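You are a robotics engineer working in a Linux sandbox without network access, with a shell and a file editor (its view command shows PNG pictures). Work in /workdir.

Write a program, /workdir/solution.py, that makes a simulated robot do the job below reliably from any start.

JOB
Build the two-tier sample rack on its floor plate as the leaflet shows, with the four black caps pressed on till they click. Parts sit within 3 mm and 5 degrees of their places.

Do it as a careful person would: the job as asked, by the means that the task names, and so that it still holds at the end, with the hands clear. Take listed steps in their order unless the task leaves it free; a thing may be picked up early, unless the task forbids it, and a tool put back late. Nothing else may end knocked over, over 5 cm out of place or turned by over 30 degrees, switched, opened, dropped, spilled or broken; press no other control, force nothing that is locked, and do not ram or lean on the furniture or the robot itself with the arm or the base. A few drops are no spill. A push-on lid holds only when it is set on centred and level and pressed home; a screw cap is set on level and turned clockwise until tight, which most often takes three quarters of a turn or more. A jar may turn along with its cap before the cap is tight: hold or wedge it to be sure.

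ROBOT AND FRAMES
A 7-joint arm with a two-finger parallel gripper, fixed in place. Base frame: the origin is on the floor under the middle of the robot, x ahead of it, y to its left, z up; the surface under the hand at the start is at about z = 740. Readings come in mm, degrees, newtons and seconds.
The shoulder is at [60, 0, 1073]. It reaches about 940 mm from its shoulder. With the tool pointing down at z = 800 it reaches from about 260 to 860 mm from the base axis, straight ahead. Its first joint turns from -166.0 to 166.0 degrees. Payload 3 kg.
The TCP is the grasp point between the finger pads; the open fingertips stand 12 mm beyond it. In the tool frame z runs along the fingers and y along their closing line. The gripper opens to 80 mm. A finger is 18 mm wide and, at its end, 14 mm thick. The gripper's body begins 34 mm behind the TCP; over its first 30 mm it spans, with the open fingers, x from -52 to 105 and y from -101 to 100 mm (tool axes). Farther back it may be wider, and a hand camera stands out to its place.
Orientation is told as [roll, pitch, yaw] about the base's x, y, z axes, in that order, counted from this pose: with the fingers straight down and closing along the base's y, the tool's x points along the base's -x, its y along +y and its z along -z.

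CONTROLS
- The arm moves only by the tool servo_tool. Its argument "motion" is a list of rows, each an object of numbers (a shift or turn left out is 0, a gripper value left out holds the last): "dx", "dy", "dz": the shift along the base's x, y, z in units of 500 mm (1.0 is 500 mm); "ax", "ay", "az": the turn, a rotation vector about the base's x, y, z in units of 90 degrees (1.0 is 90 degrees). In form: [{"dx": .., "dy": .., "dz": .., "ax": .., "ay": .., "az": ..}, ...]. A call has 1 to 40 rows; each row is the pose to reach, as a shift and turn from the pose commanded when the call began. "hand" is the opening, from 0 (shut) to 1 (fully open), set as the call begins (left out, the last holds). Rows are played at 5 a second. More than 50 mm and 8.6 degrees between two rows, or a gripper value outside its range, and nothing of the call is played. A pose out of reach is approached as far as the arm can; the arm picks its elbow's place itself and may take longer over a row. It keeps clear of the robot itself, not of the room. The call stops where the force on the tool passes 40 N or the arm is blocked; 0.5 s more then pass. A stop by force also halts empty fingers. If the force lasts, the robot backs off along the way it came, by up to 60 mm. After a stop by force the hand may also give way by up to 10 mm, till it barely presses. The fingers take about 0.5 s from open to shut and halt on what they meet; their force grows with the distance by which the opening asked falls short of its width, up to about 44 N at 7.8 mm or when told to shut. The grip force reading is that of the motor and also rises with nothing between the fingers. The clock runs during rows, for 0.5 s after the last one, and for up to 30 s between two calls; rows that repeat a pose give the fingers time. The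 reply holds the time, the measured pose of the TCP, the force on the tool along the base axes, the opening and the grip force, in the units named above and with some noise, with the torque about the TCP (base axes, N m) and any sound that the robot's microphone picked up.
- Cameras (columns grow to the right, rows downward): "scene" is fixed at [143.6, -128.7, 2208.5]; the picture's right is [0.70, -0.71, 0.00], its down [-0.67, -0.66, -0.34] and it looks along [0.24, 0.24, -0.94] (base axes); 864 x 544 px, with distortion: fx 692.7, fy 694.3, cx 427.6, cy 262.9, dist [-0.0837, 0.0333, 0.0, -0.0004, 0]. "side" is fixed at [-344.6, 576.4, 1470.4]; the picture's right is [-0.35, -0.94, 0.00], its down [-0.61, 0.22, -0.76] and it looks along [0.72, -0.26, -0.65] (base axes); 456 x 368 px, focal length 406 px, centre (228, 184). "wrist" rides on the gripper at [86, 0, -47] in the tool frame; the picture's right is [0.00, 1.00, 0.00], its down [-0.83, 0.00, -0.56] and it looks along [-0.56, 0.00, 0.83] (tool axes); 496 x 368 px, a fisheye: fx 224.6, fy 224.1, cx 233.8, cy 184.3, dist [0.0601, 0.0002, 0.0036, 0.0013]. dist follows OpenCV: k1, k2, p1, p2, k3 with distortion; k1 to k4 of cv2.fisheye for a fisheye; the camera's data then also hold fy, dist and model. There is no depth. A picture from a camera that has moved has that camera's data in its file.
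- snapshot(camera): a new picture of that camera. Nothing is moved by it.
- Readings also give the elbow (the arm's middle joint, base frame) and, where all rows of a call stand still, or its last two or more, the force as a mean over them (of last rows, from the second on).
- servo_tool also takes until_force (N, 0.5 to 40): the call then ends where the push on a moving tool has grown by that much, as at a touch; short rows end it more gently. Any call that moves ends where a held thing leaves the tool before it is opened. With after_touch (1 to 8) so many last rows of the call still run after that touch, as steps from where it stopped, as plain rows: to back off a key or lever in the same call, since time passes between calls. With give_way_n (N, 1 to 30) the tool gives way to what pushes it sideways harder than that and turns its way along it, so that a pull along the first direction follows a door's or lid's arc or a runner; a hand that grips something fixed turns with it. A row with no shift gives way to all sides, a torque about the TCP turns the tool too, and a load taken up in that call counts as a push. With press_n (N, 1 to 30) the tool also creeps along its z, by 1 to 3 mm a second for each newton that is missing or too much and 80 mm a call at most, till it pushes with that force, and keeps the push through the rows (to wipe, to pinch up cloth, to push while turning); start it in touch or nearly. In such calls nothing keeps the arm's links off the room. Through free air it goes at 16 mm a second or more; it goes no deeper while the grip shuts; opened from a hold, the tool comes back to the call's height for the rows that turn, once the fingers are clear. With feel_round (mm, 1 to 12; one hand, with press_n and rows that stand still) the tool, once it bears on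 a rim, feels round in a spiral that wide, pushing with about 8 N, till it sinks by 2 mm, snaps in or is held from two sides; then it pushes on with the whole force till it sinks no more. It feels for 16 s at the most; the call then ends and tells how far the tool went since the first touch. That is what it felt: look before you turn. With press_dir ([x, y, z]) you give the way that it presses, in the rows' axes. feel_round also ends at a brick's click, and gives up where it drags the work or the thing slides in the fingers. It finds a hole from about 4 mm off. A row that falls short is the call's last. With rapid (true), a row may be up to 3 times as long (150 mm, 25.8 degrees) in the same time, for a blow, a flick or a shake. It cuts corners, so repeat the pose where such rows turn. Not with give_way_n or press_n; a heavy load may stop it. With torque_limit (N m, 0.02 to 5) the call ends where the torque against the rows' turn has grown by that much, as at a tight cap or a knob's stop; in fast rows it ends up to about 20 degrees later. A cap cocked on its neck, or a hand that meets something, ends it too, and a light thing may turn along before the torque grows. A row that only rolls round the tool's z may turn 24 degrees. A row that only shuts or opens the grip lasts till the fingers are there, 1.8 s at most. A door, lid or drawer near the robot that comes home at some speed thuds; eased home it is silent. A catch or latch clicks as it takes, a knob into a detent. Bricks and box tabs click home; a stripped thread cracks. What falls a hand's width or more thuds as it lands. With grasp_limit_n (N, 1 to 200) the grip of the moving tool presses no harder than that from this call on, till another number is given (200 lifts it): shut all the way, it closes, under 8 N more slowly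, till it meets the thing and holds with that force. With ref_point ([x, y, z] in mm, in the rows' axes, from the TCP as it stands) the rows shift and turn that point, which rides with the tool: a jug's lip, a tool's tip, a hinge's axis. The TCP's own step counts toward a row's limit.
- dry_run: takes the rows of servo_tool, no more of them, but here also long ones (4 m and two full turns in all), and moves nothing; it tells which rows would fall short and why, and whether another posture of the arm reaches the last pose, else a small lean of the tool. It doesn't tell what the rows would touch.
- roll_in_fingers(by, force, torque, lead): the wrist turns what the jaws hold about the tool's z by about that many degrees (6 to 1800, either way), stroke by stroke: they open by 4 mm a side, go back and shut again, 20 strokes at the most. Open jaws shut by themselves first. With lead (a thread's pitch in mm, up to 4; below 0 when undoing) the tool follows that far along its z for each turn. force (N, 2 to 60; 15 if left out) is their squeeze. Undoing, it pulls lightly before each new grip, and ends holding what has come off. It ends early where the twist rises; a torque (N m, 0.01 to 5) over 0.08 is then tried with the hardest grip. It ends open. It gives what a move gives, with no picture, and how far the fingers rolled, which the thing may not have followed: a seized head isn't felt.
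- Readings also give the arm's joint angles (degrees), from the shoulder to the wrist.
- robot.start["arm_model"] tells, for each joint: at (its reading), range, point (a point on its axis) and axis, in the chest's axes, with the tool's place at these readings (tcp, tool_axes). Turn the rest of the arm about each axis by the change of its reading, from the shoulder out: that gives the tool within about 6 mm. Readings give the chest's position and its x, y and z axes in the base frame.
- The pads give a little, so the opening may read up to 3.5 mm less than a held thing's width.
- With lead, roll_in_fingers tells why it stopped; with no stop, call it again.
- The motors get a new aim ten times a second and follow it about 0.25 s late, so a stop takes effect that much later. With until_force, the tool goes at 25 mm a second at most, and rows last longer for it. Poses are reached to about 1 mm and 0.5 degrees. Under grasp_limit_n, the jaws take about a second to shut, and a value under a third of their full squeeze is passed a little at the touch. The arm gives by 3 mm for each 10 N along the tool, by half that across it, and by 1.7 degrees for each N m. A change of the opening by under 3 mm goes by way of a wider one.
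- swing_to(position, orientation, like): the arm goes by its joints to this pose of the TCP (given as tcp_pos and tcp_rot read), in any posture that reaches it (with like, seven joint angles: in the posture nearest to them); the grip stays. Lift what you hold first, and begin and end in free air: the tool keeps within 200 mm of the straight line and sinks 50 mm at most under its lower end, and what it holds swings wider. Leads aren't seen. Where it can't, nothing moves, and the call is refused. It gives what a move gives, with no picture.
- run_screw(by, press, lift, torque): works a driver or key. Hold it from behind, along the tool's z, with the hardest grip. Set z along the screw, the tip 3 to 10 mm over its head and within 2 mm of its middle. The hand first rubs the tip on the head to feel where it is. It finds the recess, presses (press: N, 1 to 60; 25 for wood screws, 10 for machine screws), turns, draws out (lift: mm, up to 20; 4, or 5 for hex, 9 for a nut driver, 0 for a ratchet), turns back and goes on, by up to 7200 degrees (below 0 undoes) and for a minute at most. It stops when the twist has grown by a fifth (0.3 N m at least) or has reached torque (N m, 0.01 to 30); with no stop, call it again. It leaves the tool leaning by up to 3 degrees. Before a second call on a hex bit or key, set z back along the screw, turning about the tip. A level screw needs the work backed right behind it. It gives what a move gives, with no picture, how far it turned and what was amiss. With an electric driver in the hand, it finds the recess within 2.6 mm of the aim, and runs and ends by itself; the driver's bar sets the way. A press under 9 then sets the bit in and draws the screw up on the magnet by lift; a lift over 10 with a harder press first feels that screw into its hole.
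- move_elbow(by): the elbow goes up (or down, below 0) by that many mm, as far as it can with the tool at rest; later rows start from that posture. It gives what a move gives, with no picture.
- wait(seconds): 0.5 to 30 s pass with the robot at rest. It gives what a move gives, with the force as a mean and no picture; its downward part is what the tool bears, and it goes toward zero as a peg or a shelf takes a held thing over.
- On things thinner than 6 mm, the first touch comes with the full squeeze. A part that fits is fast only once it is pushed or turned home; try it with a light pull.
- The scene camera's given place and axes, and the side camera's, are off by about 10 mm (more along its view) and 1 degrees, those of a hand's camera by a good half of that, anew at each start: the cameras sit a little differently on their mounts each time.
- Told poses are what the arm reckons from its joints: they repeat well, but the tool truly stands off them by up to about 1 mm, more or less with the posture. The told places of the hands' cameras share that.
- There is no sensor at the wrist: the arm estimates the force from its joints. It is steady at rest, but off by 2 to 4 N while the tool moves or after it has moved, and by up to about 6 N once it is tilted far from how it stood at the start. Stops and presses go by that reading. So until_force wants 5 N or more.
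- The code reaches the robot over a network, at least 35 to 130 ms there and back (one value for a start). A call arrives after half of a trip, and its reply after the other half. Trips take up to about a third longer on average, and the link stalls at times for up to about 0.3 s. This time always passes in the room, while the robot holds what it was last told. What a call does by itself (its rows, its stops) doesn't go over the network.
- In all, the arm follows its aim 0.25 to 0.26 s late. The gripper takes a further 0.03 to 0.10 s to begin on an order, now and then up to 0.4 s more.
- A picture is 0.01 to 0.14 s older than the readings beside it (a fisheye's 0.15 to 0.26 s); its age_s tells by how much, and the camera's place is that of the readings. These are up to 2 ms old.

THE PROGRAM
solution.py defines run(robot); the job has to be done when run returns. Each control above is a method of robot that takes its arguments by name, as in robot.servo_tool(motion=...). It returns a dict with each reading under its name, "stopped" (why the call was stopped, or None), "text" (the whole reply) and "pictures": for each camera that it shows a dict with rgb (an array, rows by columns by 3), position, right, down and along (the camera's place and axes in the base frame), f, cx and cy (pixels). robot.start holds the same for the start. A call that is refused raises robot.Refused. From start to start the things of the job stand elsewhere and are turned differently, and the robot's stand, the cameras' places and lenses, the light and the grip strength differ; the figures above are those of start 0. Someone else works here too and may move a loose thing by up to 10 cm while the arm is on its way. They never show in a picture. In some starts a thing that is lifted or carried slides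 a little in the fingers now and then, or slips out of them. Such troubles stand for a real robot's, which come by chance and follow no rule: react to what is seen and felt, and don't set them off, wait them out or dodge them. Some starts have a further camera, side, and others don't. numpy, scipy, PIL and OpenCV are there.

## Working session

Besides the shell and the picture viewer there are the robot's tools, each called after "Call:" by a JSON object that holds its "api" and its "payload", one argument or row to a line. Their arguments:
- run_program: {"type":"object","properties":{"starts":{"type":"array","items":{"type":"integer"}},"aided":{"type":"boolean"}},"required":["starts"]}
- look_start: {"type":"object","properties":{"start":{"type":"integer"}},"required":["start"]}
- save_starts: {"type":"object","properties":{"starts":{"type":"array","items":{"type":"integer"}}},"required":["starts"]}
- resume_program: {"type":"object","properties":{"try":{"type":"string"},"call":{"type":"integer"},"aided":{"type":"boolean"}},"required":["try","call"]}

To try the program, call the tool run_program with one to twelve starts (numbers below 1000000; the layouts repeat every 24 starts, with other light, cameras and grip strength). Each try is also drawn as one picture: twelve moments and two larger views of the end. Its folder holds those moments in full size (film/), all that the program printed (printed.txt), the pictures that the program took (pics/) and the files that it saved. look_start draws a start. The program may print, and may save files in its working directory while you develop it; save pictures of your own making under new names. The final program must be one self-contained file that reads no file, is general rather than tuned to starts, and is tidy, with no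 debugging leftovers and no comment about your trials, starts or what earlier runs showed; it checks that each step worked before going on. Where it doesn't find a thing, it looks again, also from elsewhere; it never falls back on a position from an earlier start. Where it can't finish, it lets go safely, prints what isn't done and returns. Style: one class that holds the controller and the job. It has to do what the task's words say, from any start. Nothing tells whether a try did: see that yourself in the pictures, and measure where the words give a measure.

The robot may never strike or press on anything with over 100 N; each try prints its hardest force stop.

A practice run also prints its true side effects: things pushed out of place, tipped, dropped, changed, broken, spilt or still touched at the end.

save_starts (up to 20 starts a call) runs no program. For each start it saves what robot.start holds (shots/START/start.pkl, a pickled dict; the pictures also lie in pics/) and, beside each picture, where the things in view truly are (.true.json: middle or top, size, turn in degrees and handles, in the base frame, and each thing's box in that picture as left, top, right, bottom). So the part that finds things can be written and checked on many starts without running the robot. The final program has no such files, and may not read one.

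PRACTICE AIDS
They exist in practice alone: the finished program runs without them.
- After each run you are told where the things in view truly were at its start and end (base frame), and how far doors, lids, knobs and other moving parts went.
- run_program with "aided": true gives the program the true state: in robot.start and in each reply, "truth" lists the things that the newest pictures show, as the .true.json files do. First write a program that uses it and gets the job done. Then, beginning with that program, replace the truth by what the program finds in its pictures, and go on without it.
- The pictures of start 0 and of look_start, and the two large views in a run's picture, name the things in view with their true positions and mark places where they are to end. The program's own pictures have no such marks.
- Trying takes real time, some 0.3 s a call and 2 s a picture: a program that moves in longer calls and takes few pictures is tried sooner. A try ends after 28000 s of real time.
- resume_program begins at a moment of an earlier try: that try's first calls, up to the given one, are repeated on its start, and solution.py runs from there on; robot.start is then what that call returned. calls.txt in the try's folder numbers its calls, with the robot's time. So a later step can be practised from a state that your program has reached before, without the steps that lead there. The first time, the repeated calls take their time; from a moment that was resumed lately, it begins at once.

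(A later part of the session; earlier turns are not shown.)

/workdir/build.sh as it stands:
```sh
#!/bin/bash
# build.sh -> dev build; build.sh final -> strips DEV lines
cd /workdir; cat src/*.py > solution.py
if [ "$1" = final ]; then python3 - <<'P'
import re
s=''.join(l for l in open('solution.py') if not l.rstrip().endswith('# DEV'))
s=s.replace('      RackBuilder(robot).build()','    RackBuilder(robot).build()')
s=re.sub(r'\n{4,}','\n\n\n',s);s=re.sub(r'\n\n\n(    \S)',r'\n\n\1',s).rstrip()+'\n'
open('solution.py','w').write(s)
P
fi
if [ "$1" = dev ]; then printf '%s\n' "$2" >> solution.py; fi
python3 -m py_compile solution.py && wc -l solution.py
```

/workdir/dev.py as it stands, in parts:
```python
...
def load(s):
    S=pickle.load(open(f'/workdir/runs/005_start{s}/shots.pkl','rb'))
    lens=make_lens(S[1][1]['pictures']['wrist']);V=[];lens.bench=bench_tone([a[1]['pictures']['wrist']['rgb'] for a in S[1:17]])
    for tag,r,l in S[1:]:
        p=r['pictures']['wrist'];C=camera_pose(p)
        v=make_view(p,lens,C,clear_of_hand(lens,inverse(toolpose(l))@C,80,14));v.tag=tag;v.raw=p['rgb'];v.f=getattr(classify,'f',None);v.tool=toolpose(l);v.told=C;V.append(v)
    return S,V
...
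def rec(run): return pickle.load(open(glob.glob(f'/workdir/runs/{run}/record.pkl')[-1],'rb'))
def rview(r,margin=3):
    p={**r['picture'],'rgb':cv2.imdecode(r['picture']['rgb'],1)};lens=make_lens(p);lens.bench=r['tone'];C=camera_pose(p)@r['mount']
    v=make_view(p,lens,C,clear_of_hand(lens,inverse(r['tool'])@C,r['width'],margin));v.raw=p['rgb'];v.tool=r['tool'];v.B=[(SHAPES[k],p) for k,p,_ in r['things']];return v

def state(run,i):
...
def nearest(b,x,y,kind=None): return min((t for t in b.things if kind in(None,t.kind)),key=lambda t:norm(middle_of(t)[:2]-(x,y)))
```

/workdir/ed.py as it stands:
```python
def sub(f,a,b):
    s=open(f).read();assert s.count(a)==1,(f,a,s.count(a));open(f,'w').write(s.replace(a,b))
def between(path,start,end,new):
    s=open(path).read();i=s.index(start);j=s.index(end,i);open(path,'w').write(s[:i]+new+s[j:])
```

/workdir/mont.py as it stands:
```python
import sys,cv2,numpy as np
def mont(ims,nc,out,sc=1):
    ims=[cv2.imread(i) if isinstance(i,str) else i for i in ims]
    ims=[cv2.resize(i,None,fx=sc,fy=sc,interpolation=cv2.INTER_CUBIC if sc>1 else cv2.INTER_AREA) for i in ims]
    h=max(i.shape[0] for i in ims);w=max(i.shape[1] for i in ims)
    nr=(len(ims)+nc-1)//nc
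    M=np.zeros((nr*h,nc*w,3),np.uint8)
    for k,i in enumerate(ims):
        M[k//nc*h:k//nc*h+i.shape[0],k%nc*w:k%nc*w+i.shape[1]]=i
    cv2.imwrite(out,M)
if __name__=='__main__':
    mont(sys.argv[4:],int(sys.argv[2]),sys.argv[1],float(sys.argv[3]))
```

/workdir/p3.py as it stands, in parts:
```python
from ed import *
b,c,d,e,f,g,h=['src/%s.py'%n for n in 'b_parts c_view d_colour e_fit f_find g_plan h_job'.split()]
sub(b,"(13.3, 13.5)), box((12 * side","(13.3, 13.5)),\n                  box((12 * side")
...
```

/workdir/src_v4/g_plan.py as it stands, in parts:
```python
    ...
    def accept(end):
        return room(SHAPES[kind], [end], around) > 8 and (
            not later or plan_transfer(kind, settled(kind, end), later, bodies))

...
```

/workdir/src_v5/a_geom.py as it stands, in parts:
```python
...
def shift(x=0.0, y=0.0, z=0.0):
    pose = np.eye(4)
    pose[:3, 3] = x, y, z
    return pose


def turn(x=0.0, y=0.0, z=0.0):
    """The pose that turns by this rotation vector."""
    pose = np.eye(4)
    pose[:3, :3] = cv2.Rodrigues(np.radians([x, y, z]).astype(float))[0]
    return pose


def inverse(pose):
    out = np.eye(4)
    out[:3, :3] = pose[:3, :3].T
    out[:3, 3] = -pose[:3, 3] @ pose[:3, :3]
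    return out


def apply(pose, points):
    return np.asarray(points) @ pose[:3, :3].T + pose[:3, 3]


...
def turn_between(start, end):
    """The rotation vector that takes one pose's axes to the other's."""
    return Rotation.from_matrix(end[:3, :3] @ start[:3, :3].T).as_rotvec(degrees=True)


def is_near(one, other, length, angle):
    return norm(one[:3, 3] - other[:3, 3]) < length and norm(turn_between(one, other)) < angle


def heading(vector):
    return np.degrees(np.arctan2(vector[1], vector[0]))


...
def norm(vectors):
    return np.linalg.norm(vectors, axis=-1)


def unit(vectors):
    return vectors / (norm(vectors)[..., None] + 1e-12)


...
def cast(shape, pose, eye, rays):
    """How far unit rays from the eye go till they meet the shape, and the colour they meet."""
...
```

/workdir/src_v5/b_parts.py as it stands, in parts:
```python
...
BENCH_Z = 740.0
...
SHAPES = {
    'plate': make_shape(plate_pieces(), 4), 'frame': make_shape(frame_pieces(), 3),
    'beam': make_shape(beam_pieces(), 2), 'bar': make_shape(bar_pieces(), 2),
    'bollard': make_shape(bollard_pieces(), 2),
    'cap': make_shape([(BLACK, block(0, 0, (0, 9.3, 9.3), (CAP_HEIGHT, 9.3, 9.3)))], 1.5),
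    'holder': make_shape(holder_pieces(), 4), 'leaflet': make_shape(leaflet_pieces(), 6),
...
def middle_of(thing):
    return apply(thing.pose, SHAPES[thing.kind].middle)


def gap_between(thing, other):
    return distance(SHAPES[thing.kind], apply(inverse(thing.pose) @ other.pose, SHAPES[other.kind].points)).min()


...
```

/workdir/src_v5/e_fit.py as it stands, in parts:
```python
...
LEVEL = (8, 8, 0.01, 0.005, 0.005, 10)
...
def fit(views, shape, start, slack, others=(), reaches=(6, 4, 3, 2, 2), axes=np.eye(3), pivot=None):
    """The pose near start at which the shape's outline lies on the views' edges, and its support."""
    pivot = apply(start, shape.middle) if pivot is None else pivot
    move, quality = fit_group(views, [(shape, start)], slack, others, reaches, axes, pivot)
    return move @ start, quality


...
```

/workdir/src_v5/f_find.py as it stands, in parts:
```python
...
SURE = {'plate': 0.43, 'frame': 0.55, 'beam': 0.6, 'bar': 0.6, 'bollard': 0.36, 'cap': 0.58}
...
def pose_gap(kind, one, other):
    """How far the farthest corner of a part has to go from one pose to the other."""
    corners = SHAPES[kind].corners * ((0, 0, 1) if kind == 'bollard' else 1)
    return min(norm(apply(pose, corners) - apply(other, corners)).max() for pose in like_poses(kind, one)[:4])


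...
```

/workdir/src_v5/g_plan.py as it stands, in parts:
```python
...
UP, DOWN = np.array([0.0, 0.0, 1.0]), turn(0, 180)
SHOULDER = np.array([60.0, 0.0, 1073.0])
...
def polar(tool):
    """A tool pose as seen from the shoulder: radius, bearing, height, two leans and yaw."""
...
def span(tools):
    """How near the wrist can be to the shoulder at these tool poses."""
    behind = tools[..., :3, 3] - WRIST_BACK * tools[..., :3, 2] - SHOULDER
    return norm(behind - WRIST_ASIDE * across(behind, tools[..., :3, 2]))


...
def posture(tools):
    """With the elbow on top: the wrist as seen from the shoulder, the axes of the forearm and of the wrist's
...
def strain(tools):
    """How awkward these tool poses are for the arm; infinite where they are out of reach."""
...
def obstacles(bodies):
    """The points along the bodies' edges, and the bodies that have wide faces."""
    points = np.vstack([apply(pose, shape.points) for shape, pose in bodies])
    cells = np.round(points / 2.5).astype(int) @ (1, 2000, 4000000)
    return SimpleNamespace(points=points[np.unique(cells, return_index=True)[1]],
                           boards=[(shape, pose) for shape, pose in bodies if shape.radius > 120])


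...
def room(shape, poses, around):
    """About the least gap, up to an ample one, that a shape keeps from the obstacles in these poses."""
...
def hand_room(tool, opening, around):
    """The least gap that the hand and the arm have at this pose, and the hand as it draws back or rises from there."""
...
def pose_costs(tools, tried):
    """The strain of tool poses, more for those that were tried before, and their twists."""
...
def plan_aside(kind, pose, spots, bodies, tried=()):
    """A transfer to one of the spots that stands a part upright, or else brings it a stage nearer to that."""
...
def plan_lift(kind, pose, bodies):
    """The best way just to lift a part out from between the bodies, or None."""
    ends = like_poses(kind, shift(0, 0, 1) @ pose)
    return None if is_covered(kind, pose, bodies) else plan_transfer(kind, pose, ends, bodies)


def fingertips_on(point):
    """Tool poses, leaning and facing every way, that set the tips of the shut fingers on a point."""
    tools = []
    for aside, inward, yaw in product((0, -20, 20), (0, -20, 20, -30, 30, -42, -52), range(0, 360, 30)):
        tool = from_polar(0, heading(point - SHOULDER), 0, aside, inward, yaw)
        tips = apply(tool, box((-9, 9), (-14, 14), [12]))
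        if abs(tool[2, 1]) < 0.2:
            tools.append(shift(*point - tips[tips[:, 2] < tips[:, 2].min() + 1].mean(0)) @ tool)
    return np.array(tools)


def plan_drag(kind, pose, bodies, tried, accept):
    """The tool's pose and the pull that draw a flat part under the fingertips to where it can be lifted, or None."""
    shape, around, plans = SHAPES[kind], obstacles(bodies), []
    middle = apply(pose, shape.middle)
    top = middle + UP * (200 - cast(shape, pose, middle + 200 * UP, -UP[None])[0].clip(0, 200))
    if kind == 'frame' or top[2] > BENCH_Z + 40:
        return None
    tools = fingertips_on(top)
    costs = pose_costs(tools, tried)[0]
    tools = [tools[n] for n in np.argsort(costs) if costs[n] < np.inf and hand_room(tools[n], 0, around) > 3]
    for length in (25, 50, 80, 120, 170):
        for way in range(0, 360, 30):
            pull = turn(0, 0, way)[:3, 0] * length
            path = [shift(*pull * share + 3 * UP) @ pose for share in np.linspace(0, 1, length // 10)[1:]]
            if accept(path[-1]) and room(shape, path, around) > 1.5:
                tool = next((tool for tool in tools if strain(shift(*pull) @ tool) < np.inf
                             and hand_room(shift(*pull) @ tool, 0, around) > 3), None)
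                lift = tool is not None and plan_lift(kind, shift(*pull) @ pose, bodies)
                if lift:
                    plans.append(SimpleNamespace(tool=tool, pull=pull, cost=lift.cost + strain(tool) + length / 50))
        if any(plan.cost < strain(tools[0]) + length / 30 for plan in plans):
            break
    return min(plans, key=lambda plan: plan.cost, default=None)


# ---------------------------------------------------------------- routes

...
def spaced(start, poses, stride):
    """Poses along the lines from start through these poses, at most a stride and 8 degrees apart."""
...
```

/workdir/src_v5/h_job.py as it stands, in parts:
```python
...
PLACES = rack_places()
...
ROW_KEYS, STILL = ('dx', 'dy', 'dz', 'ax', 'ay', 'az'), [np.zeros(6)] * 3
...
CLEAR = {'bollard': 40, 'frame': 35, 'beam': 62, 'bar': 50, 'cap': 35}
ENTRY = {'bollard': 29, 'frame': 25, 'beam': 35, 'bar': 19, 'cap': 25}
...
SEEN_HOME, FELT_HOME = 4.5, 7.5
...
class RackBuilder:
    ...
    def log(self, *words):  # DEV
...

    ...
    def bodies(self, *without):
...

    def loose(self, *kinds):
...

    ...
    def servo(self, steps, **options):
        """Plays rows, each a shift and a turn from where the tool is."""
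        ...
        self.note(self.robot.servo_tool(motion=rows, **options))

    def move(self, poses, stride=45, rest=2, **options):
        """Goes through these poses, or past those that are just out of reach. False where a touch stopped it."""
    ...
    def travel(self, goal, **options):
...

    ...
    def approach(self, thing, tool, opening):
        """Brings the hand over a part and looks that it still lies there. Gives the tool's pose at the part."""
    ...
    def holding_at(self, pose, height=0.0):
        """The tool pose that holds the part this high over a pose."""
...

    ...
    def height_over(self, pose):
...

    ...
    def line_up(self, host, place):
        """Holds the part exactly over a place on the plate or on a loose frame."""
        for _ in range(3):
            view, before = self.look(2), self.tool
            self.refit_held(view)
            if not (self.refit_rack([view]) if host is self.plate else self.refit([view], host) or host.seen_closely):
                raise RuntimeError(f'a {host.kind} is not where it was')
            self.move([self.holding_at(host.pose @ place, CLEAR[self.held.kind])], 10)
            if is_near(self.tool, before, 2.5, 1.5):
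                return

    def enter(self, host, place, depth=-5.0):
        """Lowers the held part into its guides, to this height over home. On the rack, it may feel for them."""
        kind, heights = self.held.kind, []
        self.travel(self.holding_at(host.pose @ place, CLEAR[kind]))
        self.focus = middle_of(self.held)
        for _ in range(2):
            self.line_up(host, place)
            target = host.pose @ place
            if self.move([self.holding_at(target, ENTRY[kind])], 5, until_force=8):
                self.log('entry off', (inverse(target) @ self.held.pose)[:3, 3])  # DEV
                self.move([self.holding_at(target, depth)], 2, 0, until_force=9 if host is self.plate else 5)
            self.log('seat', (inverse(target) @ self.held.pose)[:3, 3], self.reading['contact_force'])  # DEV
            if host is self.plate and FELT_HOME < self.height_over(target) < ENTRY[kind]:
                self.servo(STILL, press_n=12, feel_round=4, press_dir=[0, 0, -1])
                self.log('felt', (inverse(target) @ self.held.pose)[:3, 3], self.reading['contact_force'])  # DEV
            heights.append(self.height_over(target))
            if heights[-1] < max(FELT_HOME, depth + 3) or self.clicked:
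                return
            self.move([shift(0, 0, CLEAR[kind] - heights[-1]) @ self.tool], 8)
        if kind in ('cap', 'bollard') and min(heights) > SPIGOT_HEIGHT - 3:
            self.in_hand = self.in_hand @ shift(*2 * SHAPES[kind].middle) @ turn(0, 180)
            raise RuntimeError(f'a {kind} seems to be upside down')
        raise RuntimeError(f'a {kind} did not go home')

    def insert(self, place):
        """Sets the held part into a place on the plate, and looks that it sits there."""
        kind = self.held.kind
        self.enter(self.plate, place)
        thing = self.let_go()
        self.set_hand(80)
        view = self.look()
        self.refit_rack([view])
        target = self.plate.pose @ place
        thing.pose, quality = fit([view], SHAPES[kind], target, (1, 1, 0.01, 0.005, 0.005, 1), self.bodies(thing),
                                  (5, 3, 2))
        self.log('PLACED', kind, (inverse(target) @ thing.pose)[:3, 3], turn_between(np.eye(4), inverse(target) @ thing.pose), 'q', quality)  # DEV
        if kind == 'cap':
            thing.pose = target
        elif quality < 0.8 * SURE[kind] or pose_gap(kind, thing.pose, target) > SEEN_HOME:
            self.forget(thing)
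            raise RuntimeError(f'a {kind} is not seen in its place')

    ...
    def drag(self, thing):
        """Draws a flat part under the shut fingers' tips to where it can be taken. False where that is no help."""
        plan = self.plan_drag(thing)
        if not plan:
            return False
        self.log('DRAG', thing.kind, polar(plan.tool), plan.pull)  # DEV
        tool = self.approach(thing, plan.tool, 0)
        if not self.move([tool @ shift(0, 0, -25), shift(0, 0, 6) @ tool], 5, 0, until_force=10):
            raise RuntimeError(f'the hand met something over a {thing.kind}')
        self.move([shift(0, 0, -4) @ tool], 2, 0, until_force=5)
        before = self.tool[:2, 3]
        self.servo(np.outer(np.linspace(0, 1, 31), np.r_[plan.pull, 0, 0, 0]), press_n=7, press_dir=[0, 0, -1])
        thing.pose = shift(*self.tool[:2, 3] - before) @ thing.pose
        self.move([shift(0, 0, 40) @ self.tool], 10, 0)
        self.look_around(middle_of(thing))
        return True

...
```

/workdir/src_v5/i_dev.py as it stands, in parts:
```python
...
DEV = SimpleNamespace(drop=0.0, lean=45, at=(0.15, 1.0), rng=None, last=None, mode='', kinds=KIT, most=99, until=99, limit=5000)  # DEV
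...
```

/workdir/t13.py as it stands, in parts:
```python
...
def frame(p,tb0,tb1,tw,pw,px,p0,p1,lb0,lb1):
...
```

```bash
cd /workdir && cat > ev3.py <<'E'
from dev import *
import warnings;warnings.simplefilter('ignore')
D=pickle.load(open('ev2.pkl','rb'));A=[]
for run,(o,sign,_,_) in D.items():
    if sys.argv[1:] and not run.startswith(tuple(sys.argv[1:])): continue
    R=rec(run);P0=[p for k,p,_ in R[17]['things'] if k=='plate'][0];row=np.full((20,9),np.nan)
    for a,b in zip(R,R[1:]):
        if any(a['held']) and not any(b['held']) and len(a['things'])==len(b['things']):
            k,pose,_=b['things'][a['held'].index(True)];P=[p for kk,p,_ in b['things'] if kk=='plate'][0]
            for n,(kk,p) in enumerate(PLACES):
                if kk==k and pose_gap(k,pose,P@p)<9:
                    m=SHAPES[k].middle;loc=lambda T:apply(inverse(P0)@T,m)[:2]-apply(p,m)[:2]
                    fin=np.nanmean([o[n,:2],o[n,2:4]],0)
                    tx=(inverse(P0)@b['tool'])[:2,0]*sign
                    row[n]=np.r_[loc(P@p)*sign,(loc(pose)-loc(P@p))*sign,(fin-loc(pose))*sign,tx,0]
    A.append(row)
A=np.array(A)
for n,(k,p) in enumerate(PLACES):
    m,s=np.nanmean(A[:,n],0),np.nanstd(A[:,n],0);print(n,k.ljust(7),'plate',m[:2],s[:2],'ctrl',m[2:4],s[2:4],'rest',m[4:6],s[4:6],'toolx',m[6:8])
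pickle.dump(A,open('ev3.pkl','wb'))
E
python3 ev3.py
```

```text
0 bollard plate [-0.1   0.31] [0.24 0.48] ctrl [0.11 0.17] [0.25 0.37] rest [0.36 0.05] [0.54 0.71] toolx [ 0.35 -0.9 ]
1 bollard plate [-0.16  0.36] [0.37 0.5 ] ctrl [ 0.15 -0.04] [0.31 0.61] rest [-0.08 -0.16] [0.82 0.67] toolx [ 0.35 -0.88]
2 frame   plate [ 0.06 -0.1 ] [0.29 0.4 ] ctrl [-0.12  0.27] [0.24 0.36] rest [0.14 0.47] [0.55 0.45] toolx [ 0.   -0.75]
3 frame   plate [-0.3  -0.07] [0.44 0.65] ctrl [0.24 0.37] [0.27 0.3 ] rest [0.19 0.08] [0.58 0.87] toolx [ 0.   -0.87]
4 beam    plate [ 0.01 -0.15] [0.48 0.19] ctrl [0.   0.49] [0.35 0.3 ] rest [0.07 0.2 ] [1.06 0.45] toolx [ 0.75 -0.  ]
5 beam    plate [-0.05  0.31] [0.47 0.54] ctrl [-0.03  0.09] [0.32 0.34] rest [0.4  0.35] [0.85 0.36] toolx [1. 0.]
6 bar     plate [0.15 0.71] [0.31 0.36] ctrl [0.12 0.54] [0.34 0.39] rest [-0.15 -0.58] [0.5  0.74] toolx [ 0. -1.]
7 bar     plate [0.36 0.61] [0.38 0.37] ctrl [0.12 0.35] [0.35 0.32] rest [-0.24 -0.4 ] [0.6  0.64] toolx [ 0. -1.]
8 bar     plate [-0.05  0.76] [0.81 0.36] ctrl [0.09 0.49] [0.31 0.45] rest [-0.01 -0.33] [0.72 0.64] toolx [ 0. -1.]
9 frame   plate [0.31 0.73] [0.58 0.41] ctrl [-0.01  0.2 ] [0.33 0.33] rest [-0.11 -0.16] [0.58 0.58] toolx [ 0.   -0.75]
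10 frame   plate [-0.22  0.82] [0.93 0.38] ctrl [0.17 0.01] [0.43 0.5 ] rest [ 0.09 -0.2 ] [0.53 0.97] toolx [ 0. -1.]
11 beam    plate [0.08 0.51] [0.64 0.26] ctrl [0.04 0.13] [0.25 0.37] rest [-0.03  0.39] [0.98 0.55] toolx [0.99 0.  ]
12 beam    plate [0.03 0.89] [0.55 0.68] ctrl [ 0.3  -0.13] [0.41 0.39] rest [-0.15  0.33] [0.68 0.61] toolx [0.6 0. ]
13 bar     plate [0.27 1.13] [0.51 0.37] ctrl [0.14 0.34] [0.33 0.29] rest [-0.06 -0.25] [0.48 0.47] toolx [ 0. -1.]
14 bar     plate [0.53 0.92] [0.38 0.39] ctrl [0.16 0.22] [0.31 0.3 ] rest [-0.4 -0.3] [0.84 0.63] toolx [ 0. -1.]
15 bar     plate [0.23 1.1 ] [0.85 0.45] ctrl [0.18 0.53] [0.36 0.36] rest [-0.09 -0.18] [0.55 0.69] toolx [ 0.01 -0.99]
16 cap     plate [0.47 1.02] [0.65 0.41] ctrl [-0.11  0.07] [0.38 0.28] rest [-0.11 -0.25] [0.78 0.83] toolx [ 0.44 -0.56]
17 cap     plate [0.19 0.63] [0.57 0.52] ctrl [-0.09  0.29] [0.34 0.29] rest [0.17 0.39] [0.73 0.74] toolx [ 0.56 -0.43]
18 cap     plate [-0.06  1.06] [0.9  0.71] ctrl [0.12 0.13] [0.37 0.24] rest [-0.48 -0.45] [0.66 0.99] toolx [ 0.19 -0.81]
19 cap     plate [-0.03  0.98] [1.1 0.5] ctrl [0.08 0.07] [0.34 0.3 ] rest [-0.29  0.19] [0.61 0.96] toolx [ 0.3  -0.68]
```

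```bash
cd /workdir && cat > ev4.py <<'E'
from dev import *
import warnings;warnings.simplefilter('ignore')
D=pickle.load(open('ev2.pkl','rb'));A=[]
for run,(o,sign,_,_) in D.items():
    R=rec(run);P0=[p for k,p,_ in R[17]['things'] if k=='plate'][0];row=np.full((20,4),np.nan)
    for a,b in zip(R,R[1:]):
        if any(a['held']) and not any(b['held']) and len(a['things'])==len(b['things']):
            k,pose,_=b['things'][a['held'].index(True)];P=[p for kk,p,_ in b['things'] if kk=='plate'][0]
            for n,(kk,p) in enumerate(PLACES):
                if kk==k and pose_gap(k,pose,P@p)<9:
                    m=SHAPES[k].middle;loc=lambda T:apply(inverse(P0)@T,m)[:2]-apply(p,m)[:2]
                    v=rview(a,2);Q,q=fit([v],SHAPES['plate'],P,LEVEL,[(SHAPES[k2],p2) for k2,p2,_ in a['things'] if k2!='plate'],(4,2))
                    row[n]=np.r_[loc(Q@p)*sign,heading((inverse(P0)@Q)[:3,0]),q]
    A.append(row)
A=np.array(A)
for n,(k,p) in enumerate(PLACES):
    m,s=np.nanmean(A[:,n],0),np.nanstd(A[:,n],0);print(n,k.ljust(7),m,s,np.nanmax(abs(A[:,n,:3]),0),np.nanmin(A[:,n,3]).round(2))
B=pickle.load(open('ev3.pkl','rb'))
for ax in (0,1):
  for idx in ([6,7,8,13,14,15],[4,5,11,12],[2,3,9,10]):
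    fin=(B[:,idx,ax]+B[:,idx,2+ax]+B[:,idx,4+ax]).ravel();X=np.c_[B[:,idx,ax].ravel(),B[:,idx,2+ax].ravel(),A[:,idx,ax].ravel(),np.ones(len(fin))];ok=np.isfinite(X).all(1)&np.isfinite(fin)
    c=np.linalg.lstsq(X[ok],fin[ok],rcond=None)[0];print(ax,idx,'group,ctrl,plateonly,1',c,'sd',fin[ok].std().round(2),(fin[ok]-X[ok]@c).std().round(2))
E
python3 ev4.py
```

```text
0 bollard [-0.1   0.32  0.02  0.76] [0.25 0.48 0.17 0.06] [0.54 1.23 0.44] 0.66
1 bollard [-0.16  0.36 -0.05  0.82] [0.38 0.49 0.16 0.06] [0.76 1.37 0.63] 0.72
2 frame   [ 0.02 -0.26  0.09  0.78] [0.29 0.34 0.22 0.06] [0.62 1.42 0.95] 0.63
3 frame   [-0.07 -0.22 -0.02  0.83] [0.26 0.62 0.18 0.09] [0.55 1.81 0.46] 0.63
4 beam    [-0.24 -0.18 -0.04  0.83] [0.78 0.15 0.06 0.08] [1.42 0.36 0.16] 0.58
5 beam    [-0.46 -0.14 -0.08  0.83] [0.44 0.22 0.06 0.15] [1.45 0.51 0.16] 0.47
6 bar     [ 0.17 -0.11 -0.02  0.7 ] [0.37 0.25 0.2  0.05] [1.06 0.4  0.57] 0.62
7 bar     [ 0.14 -0.18  0.02  0.82] [0.19 0.2  0.14 0.06] [0.51 0.5  0.55] 0.7
8 bar     [ 0.03 -0.21 -0.02  0.84] [0.3  0.21 0.04 0.04] [0.55 0.68 0.09] 0.76
9 frame   [-0.06 -0.07  0.04  0.79] [0.31 0.27 0.09 0.1 ] [0.57 0.53 0.3 ] 0.57
10 frame   [-0.04 -0.1   0.03  0.85] [0.31 0.26 0.07 0.07] [0.59 0.56 0.2 ] 0.65
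11 beam    [ 0.65  0.11 -0.11  0.32] [0.85 0.5  0.71 0.32] [3.43 1.04 2.74] 0.03
12 beam    [0.06 0.49 0.09 0.54] [0.58 0.66 0.23 0.19] [1.34 2.46 0.52] 0.16
13 bar     [ 0.22 -0.01 -0.    0.77] [0.21 0.3  0.07 0.06] [0.5  0.84 0.19] 0.67
14 bar     [ 0.22 -0.2   0.03  0.82] [0.19 0.25 0.07 0.07] [0.54 0.81 0.2 ] 0.68
15 bar     [ 0.19 -0.11  0.    0.85] [0.3  0.38 0.05 0.05] [0.64 0.89 0.1 ] 0.74
16 cap     [0.33 0.08 0.01 0.75] [0.36 0.47 0.09 0.12] [0.97 1.19 0.27] 0.54
17 cap     [0.27 0.17 0.   0.62] [0.48 0.28 0.08 0.28] [1.54 0.88 0.16] 0.04
18 cap     [0.11 0.16 0.02 0.82] [0.37 0.23 0.08 0.15] [0.82 0.55 0.15] 0.43
19 cap     [0.17 0.17 0.03 0.7 ] [0.3  0.22 0.05 0.18] [0.66 0.64 0.12] 0.34
0 [6, 7, 8, 13, 14, 15] group,ctrl,plateonly,1 [ 0.82  0.91 -0.41 -0.04] sd 0.85 0.62
0 [4, 5, 11, 12] group,ctrl,plateonly,1 [ 0.58 -0.16 -0.14  0.17] sd 0.82 0.77
0 [2, 3, 9, 10] group,ctrl,plateonly,1 [ 0.61  0.71 -0.43  0.07] sd 0.59 0.5
1 [6, 7, 8, 13, 14, 15] group,ctrl,plateonly,1 [ 0.95  1.05 -0.14 -0.34] sd 0.84 0.65
1 [4, 5, 11, 12] group,ctrl,plateonly,1 [ 0.64  0.3  -0.1   0.57] sd 0.53 0.45
1 [2, 3, 9, 10] group,ctrl,plateonly,1 [ 0.08 -0.16 -0.17  0.58] sd 0.44 0.43
```

```bash
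cd /workdir && cat > p4.py <<'E'
from ed import *
b,c,d,e,f,g,h=['src/%s.py'%n for n in 'b_parts c_view d_colour e_fit f_find g_plan h_job'.split()]
sub(h,'''"""Holds the part exactly over a place on the plate or on a loose frame."""''','''"""Holds the part exactly over a place on the plate or on a loose frame. Gives the last view of it."""''')
sub(h,"""            if is_near(self.tool, before, 2.5, 1.5):
                return
""","""            if is_near(self.tool, before, 2.5, 1.5):
                break
        return view
""")
between(h,"    def enter(self, host","        if kind in ('cap', 'bollard') and min(heights)",'''    def enter(self, host, place, depth=-5.0):
        """Lowers the held part into its guides, to this height over home, and gives the view that it was aimed by.

        On the rack, a part that sticks is pushed a little harder, and from the second go on it feels for its guides.
        """
        def sticks():
            return host is self.plate and FELT_HOME < self.height_over(target) < ENTRY[kind]

        kind, heights = self.held.kind, []
        self.travel(self.holding_at(host.pose @ place, CLEAR[kind]))
        self.focus = middle_of(self.held)
        for again in (False, True, True):
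            view, target = self.line_up(host, place), host.pose @ place
            if self.move([self.holding_at(target, ENTRY[kind])], 5, until_force=8):
                self.move([self.holding_at(target, depth)], 2, 0, until_force=9 if host is self.plate else 5)
            self.log('seat', (inverse(target) @ self.held.pose)[:3, 3], self.reading['contact_force'])  # DEV
            if sticks() and kind != 'beam':
                self.move([self.holding_at(target, depth)], 2, 0, until_force=11)
                self.log('pushed', (inverse(target) @ self.held.pose)[:3, 3], self.reading['contact_force'])  # DEV
            if sticks() and again:
                self.servo(STILL, press_n=12, feel_round=4, press_dir=[0, 0, -1])
                self.log('felt', (inverse(target) @ self.held.pose)[:3, 3], self.reading['contact_force'])  # DEV
            heights.append(self.height_over(target))
            if heights[-1] < max(FELT_HOME if again else SEEN_HOME, depth + 3) or self.clicked:
                return view
            self.move([shift(0, 0, CLEAR[kind] - heights[-1]) @ self.tool], 8)
''')
sub(h,'''    def insert(self, place):
        """Sets the held part into a place on the plate, and looks that it sits there."""
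        kind = self.held.kind
        self.enter(self.plate, place)
''','''    def centre(self, place, view):
        """Shifts the seated part within the play of its guides, going by the plate alone, so that errors don't add up."""
        plate, quality = fit([view], SHAPES['plate'], self.plate.pose, LEVEL, self.bodies(self.plate), (4, 2))
        error = (plate @ place - self.held.pose)[:2, 3]
        self.log('centre', error, 'q', quality)  # DEV
        if quality > 1.3 * SURE['plate'] and norm(error) < SEEN_HOME:
            self.move([shift(*unit(error) * min(norm(error), 2), 0.5) @ self.tool])
            self.log('centred', (plate @ place - self.held.pose)[:3, 3], self.reading['contact_force'])  # DEV

    def insert(self, place):
        """Sets the held part into a place on the plate, and looks that it sits there."""
        kind, view = self.held.kind, self.enter(self.plate, place)
        if kind not in ('bollard', 'cap'):
            self.centre(place, view)
''')
between(g,"def plan_drag(","# ---------------------------------------------------------------- routes",'''def touch_point(shape, pose):
    """The point on top of a part at which to drag it: its middle, or its near side where that is hardly in reach."""
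    half, inward = 0.6 * (shape.corners.max(0) - shape.middle), apply(inverse(pose), SHOULDER) - shape.middle
    point = apply(pose, shape.middle + np.clip(inward, -half, half) * (norm(inward) > 940))
    return point + UP * (200 - cast(shape, pose, point + 200 * UP, -UP[None])[0].clip(0, 200))


def plan_drag(kind, pose, bodies, tried, accept):
    """The tool's first and last pose to draw a flat part under the fingertips to where it can be lifted, or None."""
    def usable(tools):
        costs = pose_costs(tools, tried)[0]
        return (tools[n] for n in np.argsort(costs) if costs[n] < np.inf and hand_room(tools[n], 0, around) > 3)

    def strokes(pull):
        for most, start in product((1, 25), starts):
            alike = np.trace(tools[:, :3, :3] @ start[:3, :3].T, axis1=1, axis2=2) > 1 + 2 * np.cos(np.radians(most))
            yield from ((start, end) for end in usable(shift(*pull) @ tools[alike]))

    shape, around, plans = SHAPES[kind], obstacles(bodies), []
    top = touch_point(shape, pose)
    if kind == 'frame' or top[2] > BENCH_Z + 40:
        return None
    tools = fingertips_on(top)
    starts = list(usable(tools))
    for length in (25, 50, 80, 120, 170):
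        for way in range(0, 360, 30):
            pull = turn(0, 0, way)[:3, 0] * length
            path = [shift(*pull * share + 3 * UP) @ pose for share in np.linspace(0, 1, length // 10)[1:]]
            stroke = accept(path[-1]) and room(shape, path, around) > 1.5 and next(strokes(pull), None)
            lift = stroke and plan_lift(kind, shift(*pull) @ pose, bodies)
            if lift:
                plans.append((lift.cost + strain(stroke[0]) + length / 50, stroke))
        if any(cost < strain(starts[0]) + length / 30 for cost, _ in plans):
            break
    return min(plans, key=lambda plan: plan[0], default=(None, None))[1]


''')
sub(g,"(0, -20, 20, -30, 30, -42, -52)","(0, -20, 20, -30, 30, -38, -43, -48)")
between(h,"        plan = self.plan_drag(thing)\n","        self.move([shift(0, 0, 40) @ self.tool], 10, 0)\n        self.look_around",'''        plan = self.plan_drag(thing)
        if not plan:
            return False
        start, end = plan
        self.log('DRAG', thing.kind, polar(start), polar(end))  # DEV
        tool = self.approach(thing, start, 0)
        if not self.move([tool @ shift(0, 0, -25), shift(0, 0, 6) @ tool], 5, 0, until_force=10):
            raise RuntimeError(f'the hand met something over a {thing.kind}')
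        self.move([shift(0, 0, -4) @ tool], 2, 0, until_force=5)
        before, stroke = self.tool[:2, 3], np.r_[(end - start)[:3, 3], turn_between(start, end)]
        self.servo(np.outer(np.linspace(0, 1, 31), stroke), press_n=7, press_dir=[0, 0, -1])
        thing.pose = shift(*self.tool[:2, 3] - before) @ thing.pose
''')
E
python3 p4.py; cat > t28.py <<'E'
from dev import *
b=state('032_start52',31);t=nearest(b,937,130,'bar');P=t.pose.copy()
for dr in (-25,-10,0,5,10,15,25):
  for yaw in (0,40):
    t.pose=shift(*unit((P[:3,3]-SHOULDER)[:2])*dr)@P@turn(0,0,yaw);t0=time.time();p=b.plan_drag(t)
    print(dr,yaw,bool(b.plan_aside(t)),p and (polar(p[0]).round(),polar(p[1]).round(),[(round(span(x)),round(float(posture(x).bend))) for x in [p[0]]+spaced(p[0],[p[1]],25)]),round(time.time()-t0,1))
E
python3 t28.py
```

```text
-25 0 False None 8.7
-25 40 True (array([855.,   8., 772., -20., -30., 151.]), array([809.,   3., 772., -17., -32., 155.]), [(697, 28), (685, 24), (673, 21), (661, 17), (649, 15)]) 5.6
-10 0 False None 6.8
-10 40 True (array([870.,   8., 772., -20., -30., 151.]), array([824.,   6., 772., -19., -31., 152.]), [(712, 33), (689, 25), (666, 20)]) 6.0
0 0 False (array([873.,   8., 772., -20., -30., 151.]), array([778.,   6., 772.,   1., -20., 153.]), [(714, 34), (693, 26), (673, 23), (655, 21), (638, 21)]) 5.7
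0 40 False (array([853.,   9., 772., -20., -30., 151.]), array([779.,   7., 772., -18., -31., 153.]), [(695, 27), (677, 23), (658, 19), (640, 16), (622, 13)]) 9.3
5 0 False (array([883.,   9., 771., -20., -38., 150.]), array([770.,   4., 772., -19., -21., 154.]), [(713, 24), (698, 22), (683, 22), (669, 22), (656, 23), (643, 24), (631, 25)]) 6.4
5 40 False (array([858.,   9., 772., -20., -30., 151.]), array([784.,   7., 772., -18., -31., 153.]), [(700, 28), (681, 24), (663, 20), (645, 16), (627, 14)]) 8.0
10 0 False None 4.7
10 40 False (array([863.,   9., 772., -20., -30., 151.]), array([789.,   7., 772., -18., -31., 153.]), [(705, 30), (686, 25), (668, 21), (650, 17), (631, 14)]) 6.1
15 0 False None 4.7
15 40 False (array([868.,  11., 772.,  20., -30.,  29.]), array([793.,   9., 772.,  21., -30.,  31.]), [(710, 32), (692, 27), (674, 23), (656, 21), (639, 19)]) 8.5
25 0 False None 4.6
25 40 False (array([883.,  10., 771., -20., -38., 150.]), array([804.,  11., 771., -21., -38., 149.]), [(714, 25), (695, 19), (676, 15), (657, 13), (639, 11)]) 5.8
```

```bash
cd /workdir && cat > t28.py <<'E'
from dev import *
b=state('032_start52',31);t=nearest(b,937,130,'bar');P=t.pose.copy()
for dr in (-25,-10,10,15,20):
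    t.pose=shift(*unit((P[:3,3]-SHOULDER)[:2])*dr)@P;t0=time.time()
    near=[o for o in b.loose() if o is not t and gap_between(t,o)<100];print([round(gap_between(t,o)) for o in b.loose() if o.kind=='bar'])
    for ig in (near,b.loose()):
        p=b.plan_drag(t,*ig)
        print(dr,len(ig),p and (polar(p[0]).round(),polar(p[1]).round(),[(round(span(x)),round(float(posture(x).bend))) for x in [p[0]]+spaced(p[0],[p[1]],25)]),round(time.time()-t0,1))
    tools=fingertips_on(touch_point(SHAPES['bar'],t.pose));around=obstacles(b.bodies(t))
    if dr>0:
      for n in np.argsort(span(tools))[:12:2]: print('   ',polar(tools[n]),span(tools[n]).round(1),posture(tools[n]).bend.round())
E
python3 t28.py
```

```text
[56, 82, 154, 93, 229, 0]
-25 3 (array([855.,   8., 772., -20., -30., -29.]), array([776.,   8., 772., -20., -30., -30.]), [(697, 28), (678, 24), (659, 20), (640, 18), (621, 16)]) 6.5
-25 20 (array([855.,   8., 772., -20., -30., -29.]), array([776.,   8., 772., -20., -30., -30.]), [(697, 28), (678, 24), (659, 20), (640, 18), (621, 16)]) 9.0
[71, 90, 169, 108, 244, 0]
-10 2 (array([870.,   8., 772., -20., -30., 151.]), array([779.,  13., 772., -22., -28., 145.]), [(712, 33), (694, 28), (677, 25), (660, 23), (644, 22), (628, 21)]) 3.1
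-10 20 (array([870.,   8., 772., -20., -30., 151.]), array([752.,   9., 772., -20., -30., 150.]), [(712, 33), (689, 26), (666, 22), (643, 18), (621, 16), (598, 14)]) 6.1
[91, 101, 189, 128, 264, 0]
10 1 None 2.7
10 20 None 5.1
    [886.28   8.61 770.72  -0.   -48.     0.  ] 708.7 2.0
    [887.57   8.61 770.91  -0.   -43.     0.  ] 711.2 10.0
    [891.53   9.43 771.84 -20.69 -47.71 -30.83] 714.6 15.0
    [891.53   7.78 771.84  20.69 -47.71  30.83] 714.6 15.0
    [888.88   8.61 771.    -0.   -38.     0.  ] 716.1 19.0
    [887.6    8.64 770.91 -20.02 -37.99 -30.03] 718.2 28.0
[96, 103, 194, 133, 269, 0]
15 1 None 2.5
15 20 None 5.1
    [891.28   8.61 770.72   0.   -48.     0.  ] 713.5 5.0
    [892.57   8.61 770.91   0.   -43.     0.  ] 716.0 13.0
    [896.53   9.43 771.84 -20.69 -47.71 -30.82] 719.4 19.0
    [896.53   7.79 771.84  20.69 -47.71  30.82] 719.4 19.0
    [893.88   8.61 771.     0.   -38.   180.  ] 720.9 25.0
    [ 892.6     8.58  770.91   20.02  -37.99 -149.97] 723.0 30.0
[101, 106, 199, 138, 274, 0]
20 0 None 2.5
20 20 None 5.0
    [896.28   8.61 770.72  -0.   -48.     0.  ] 718.2 8.0
    [897.57   8.61 770.91  -0.   -43.     0.  ] 720.8 18.0
    [901.52   9.42 771.84 -20.68 -47.71 -30.82] 724.2 19.0
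    [901.52   7.79 771.84  20.68 -47.71  30.82] 724.2 19.0
    [898.88   8.61 771.    -0.   -38.     0.  ] 725.7 25.0
    [897.6    8.64 770.91 -20.02 -37.99 -30.03] 727.8 30.0
```

```bash
cd /workdir && cp -r src src_v6 && ./build.sh dev "DEV.limit=3000"
```

```text
2108 solution.py
```

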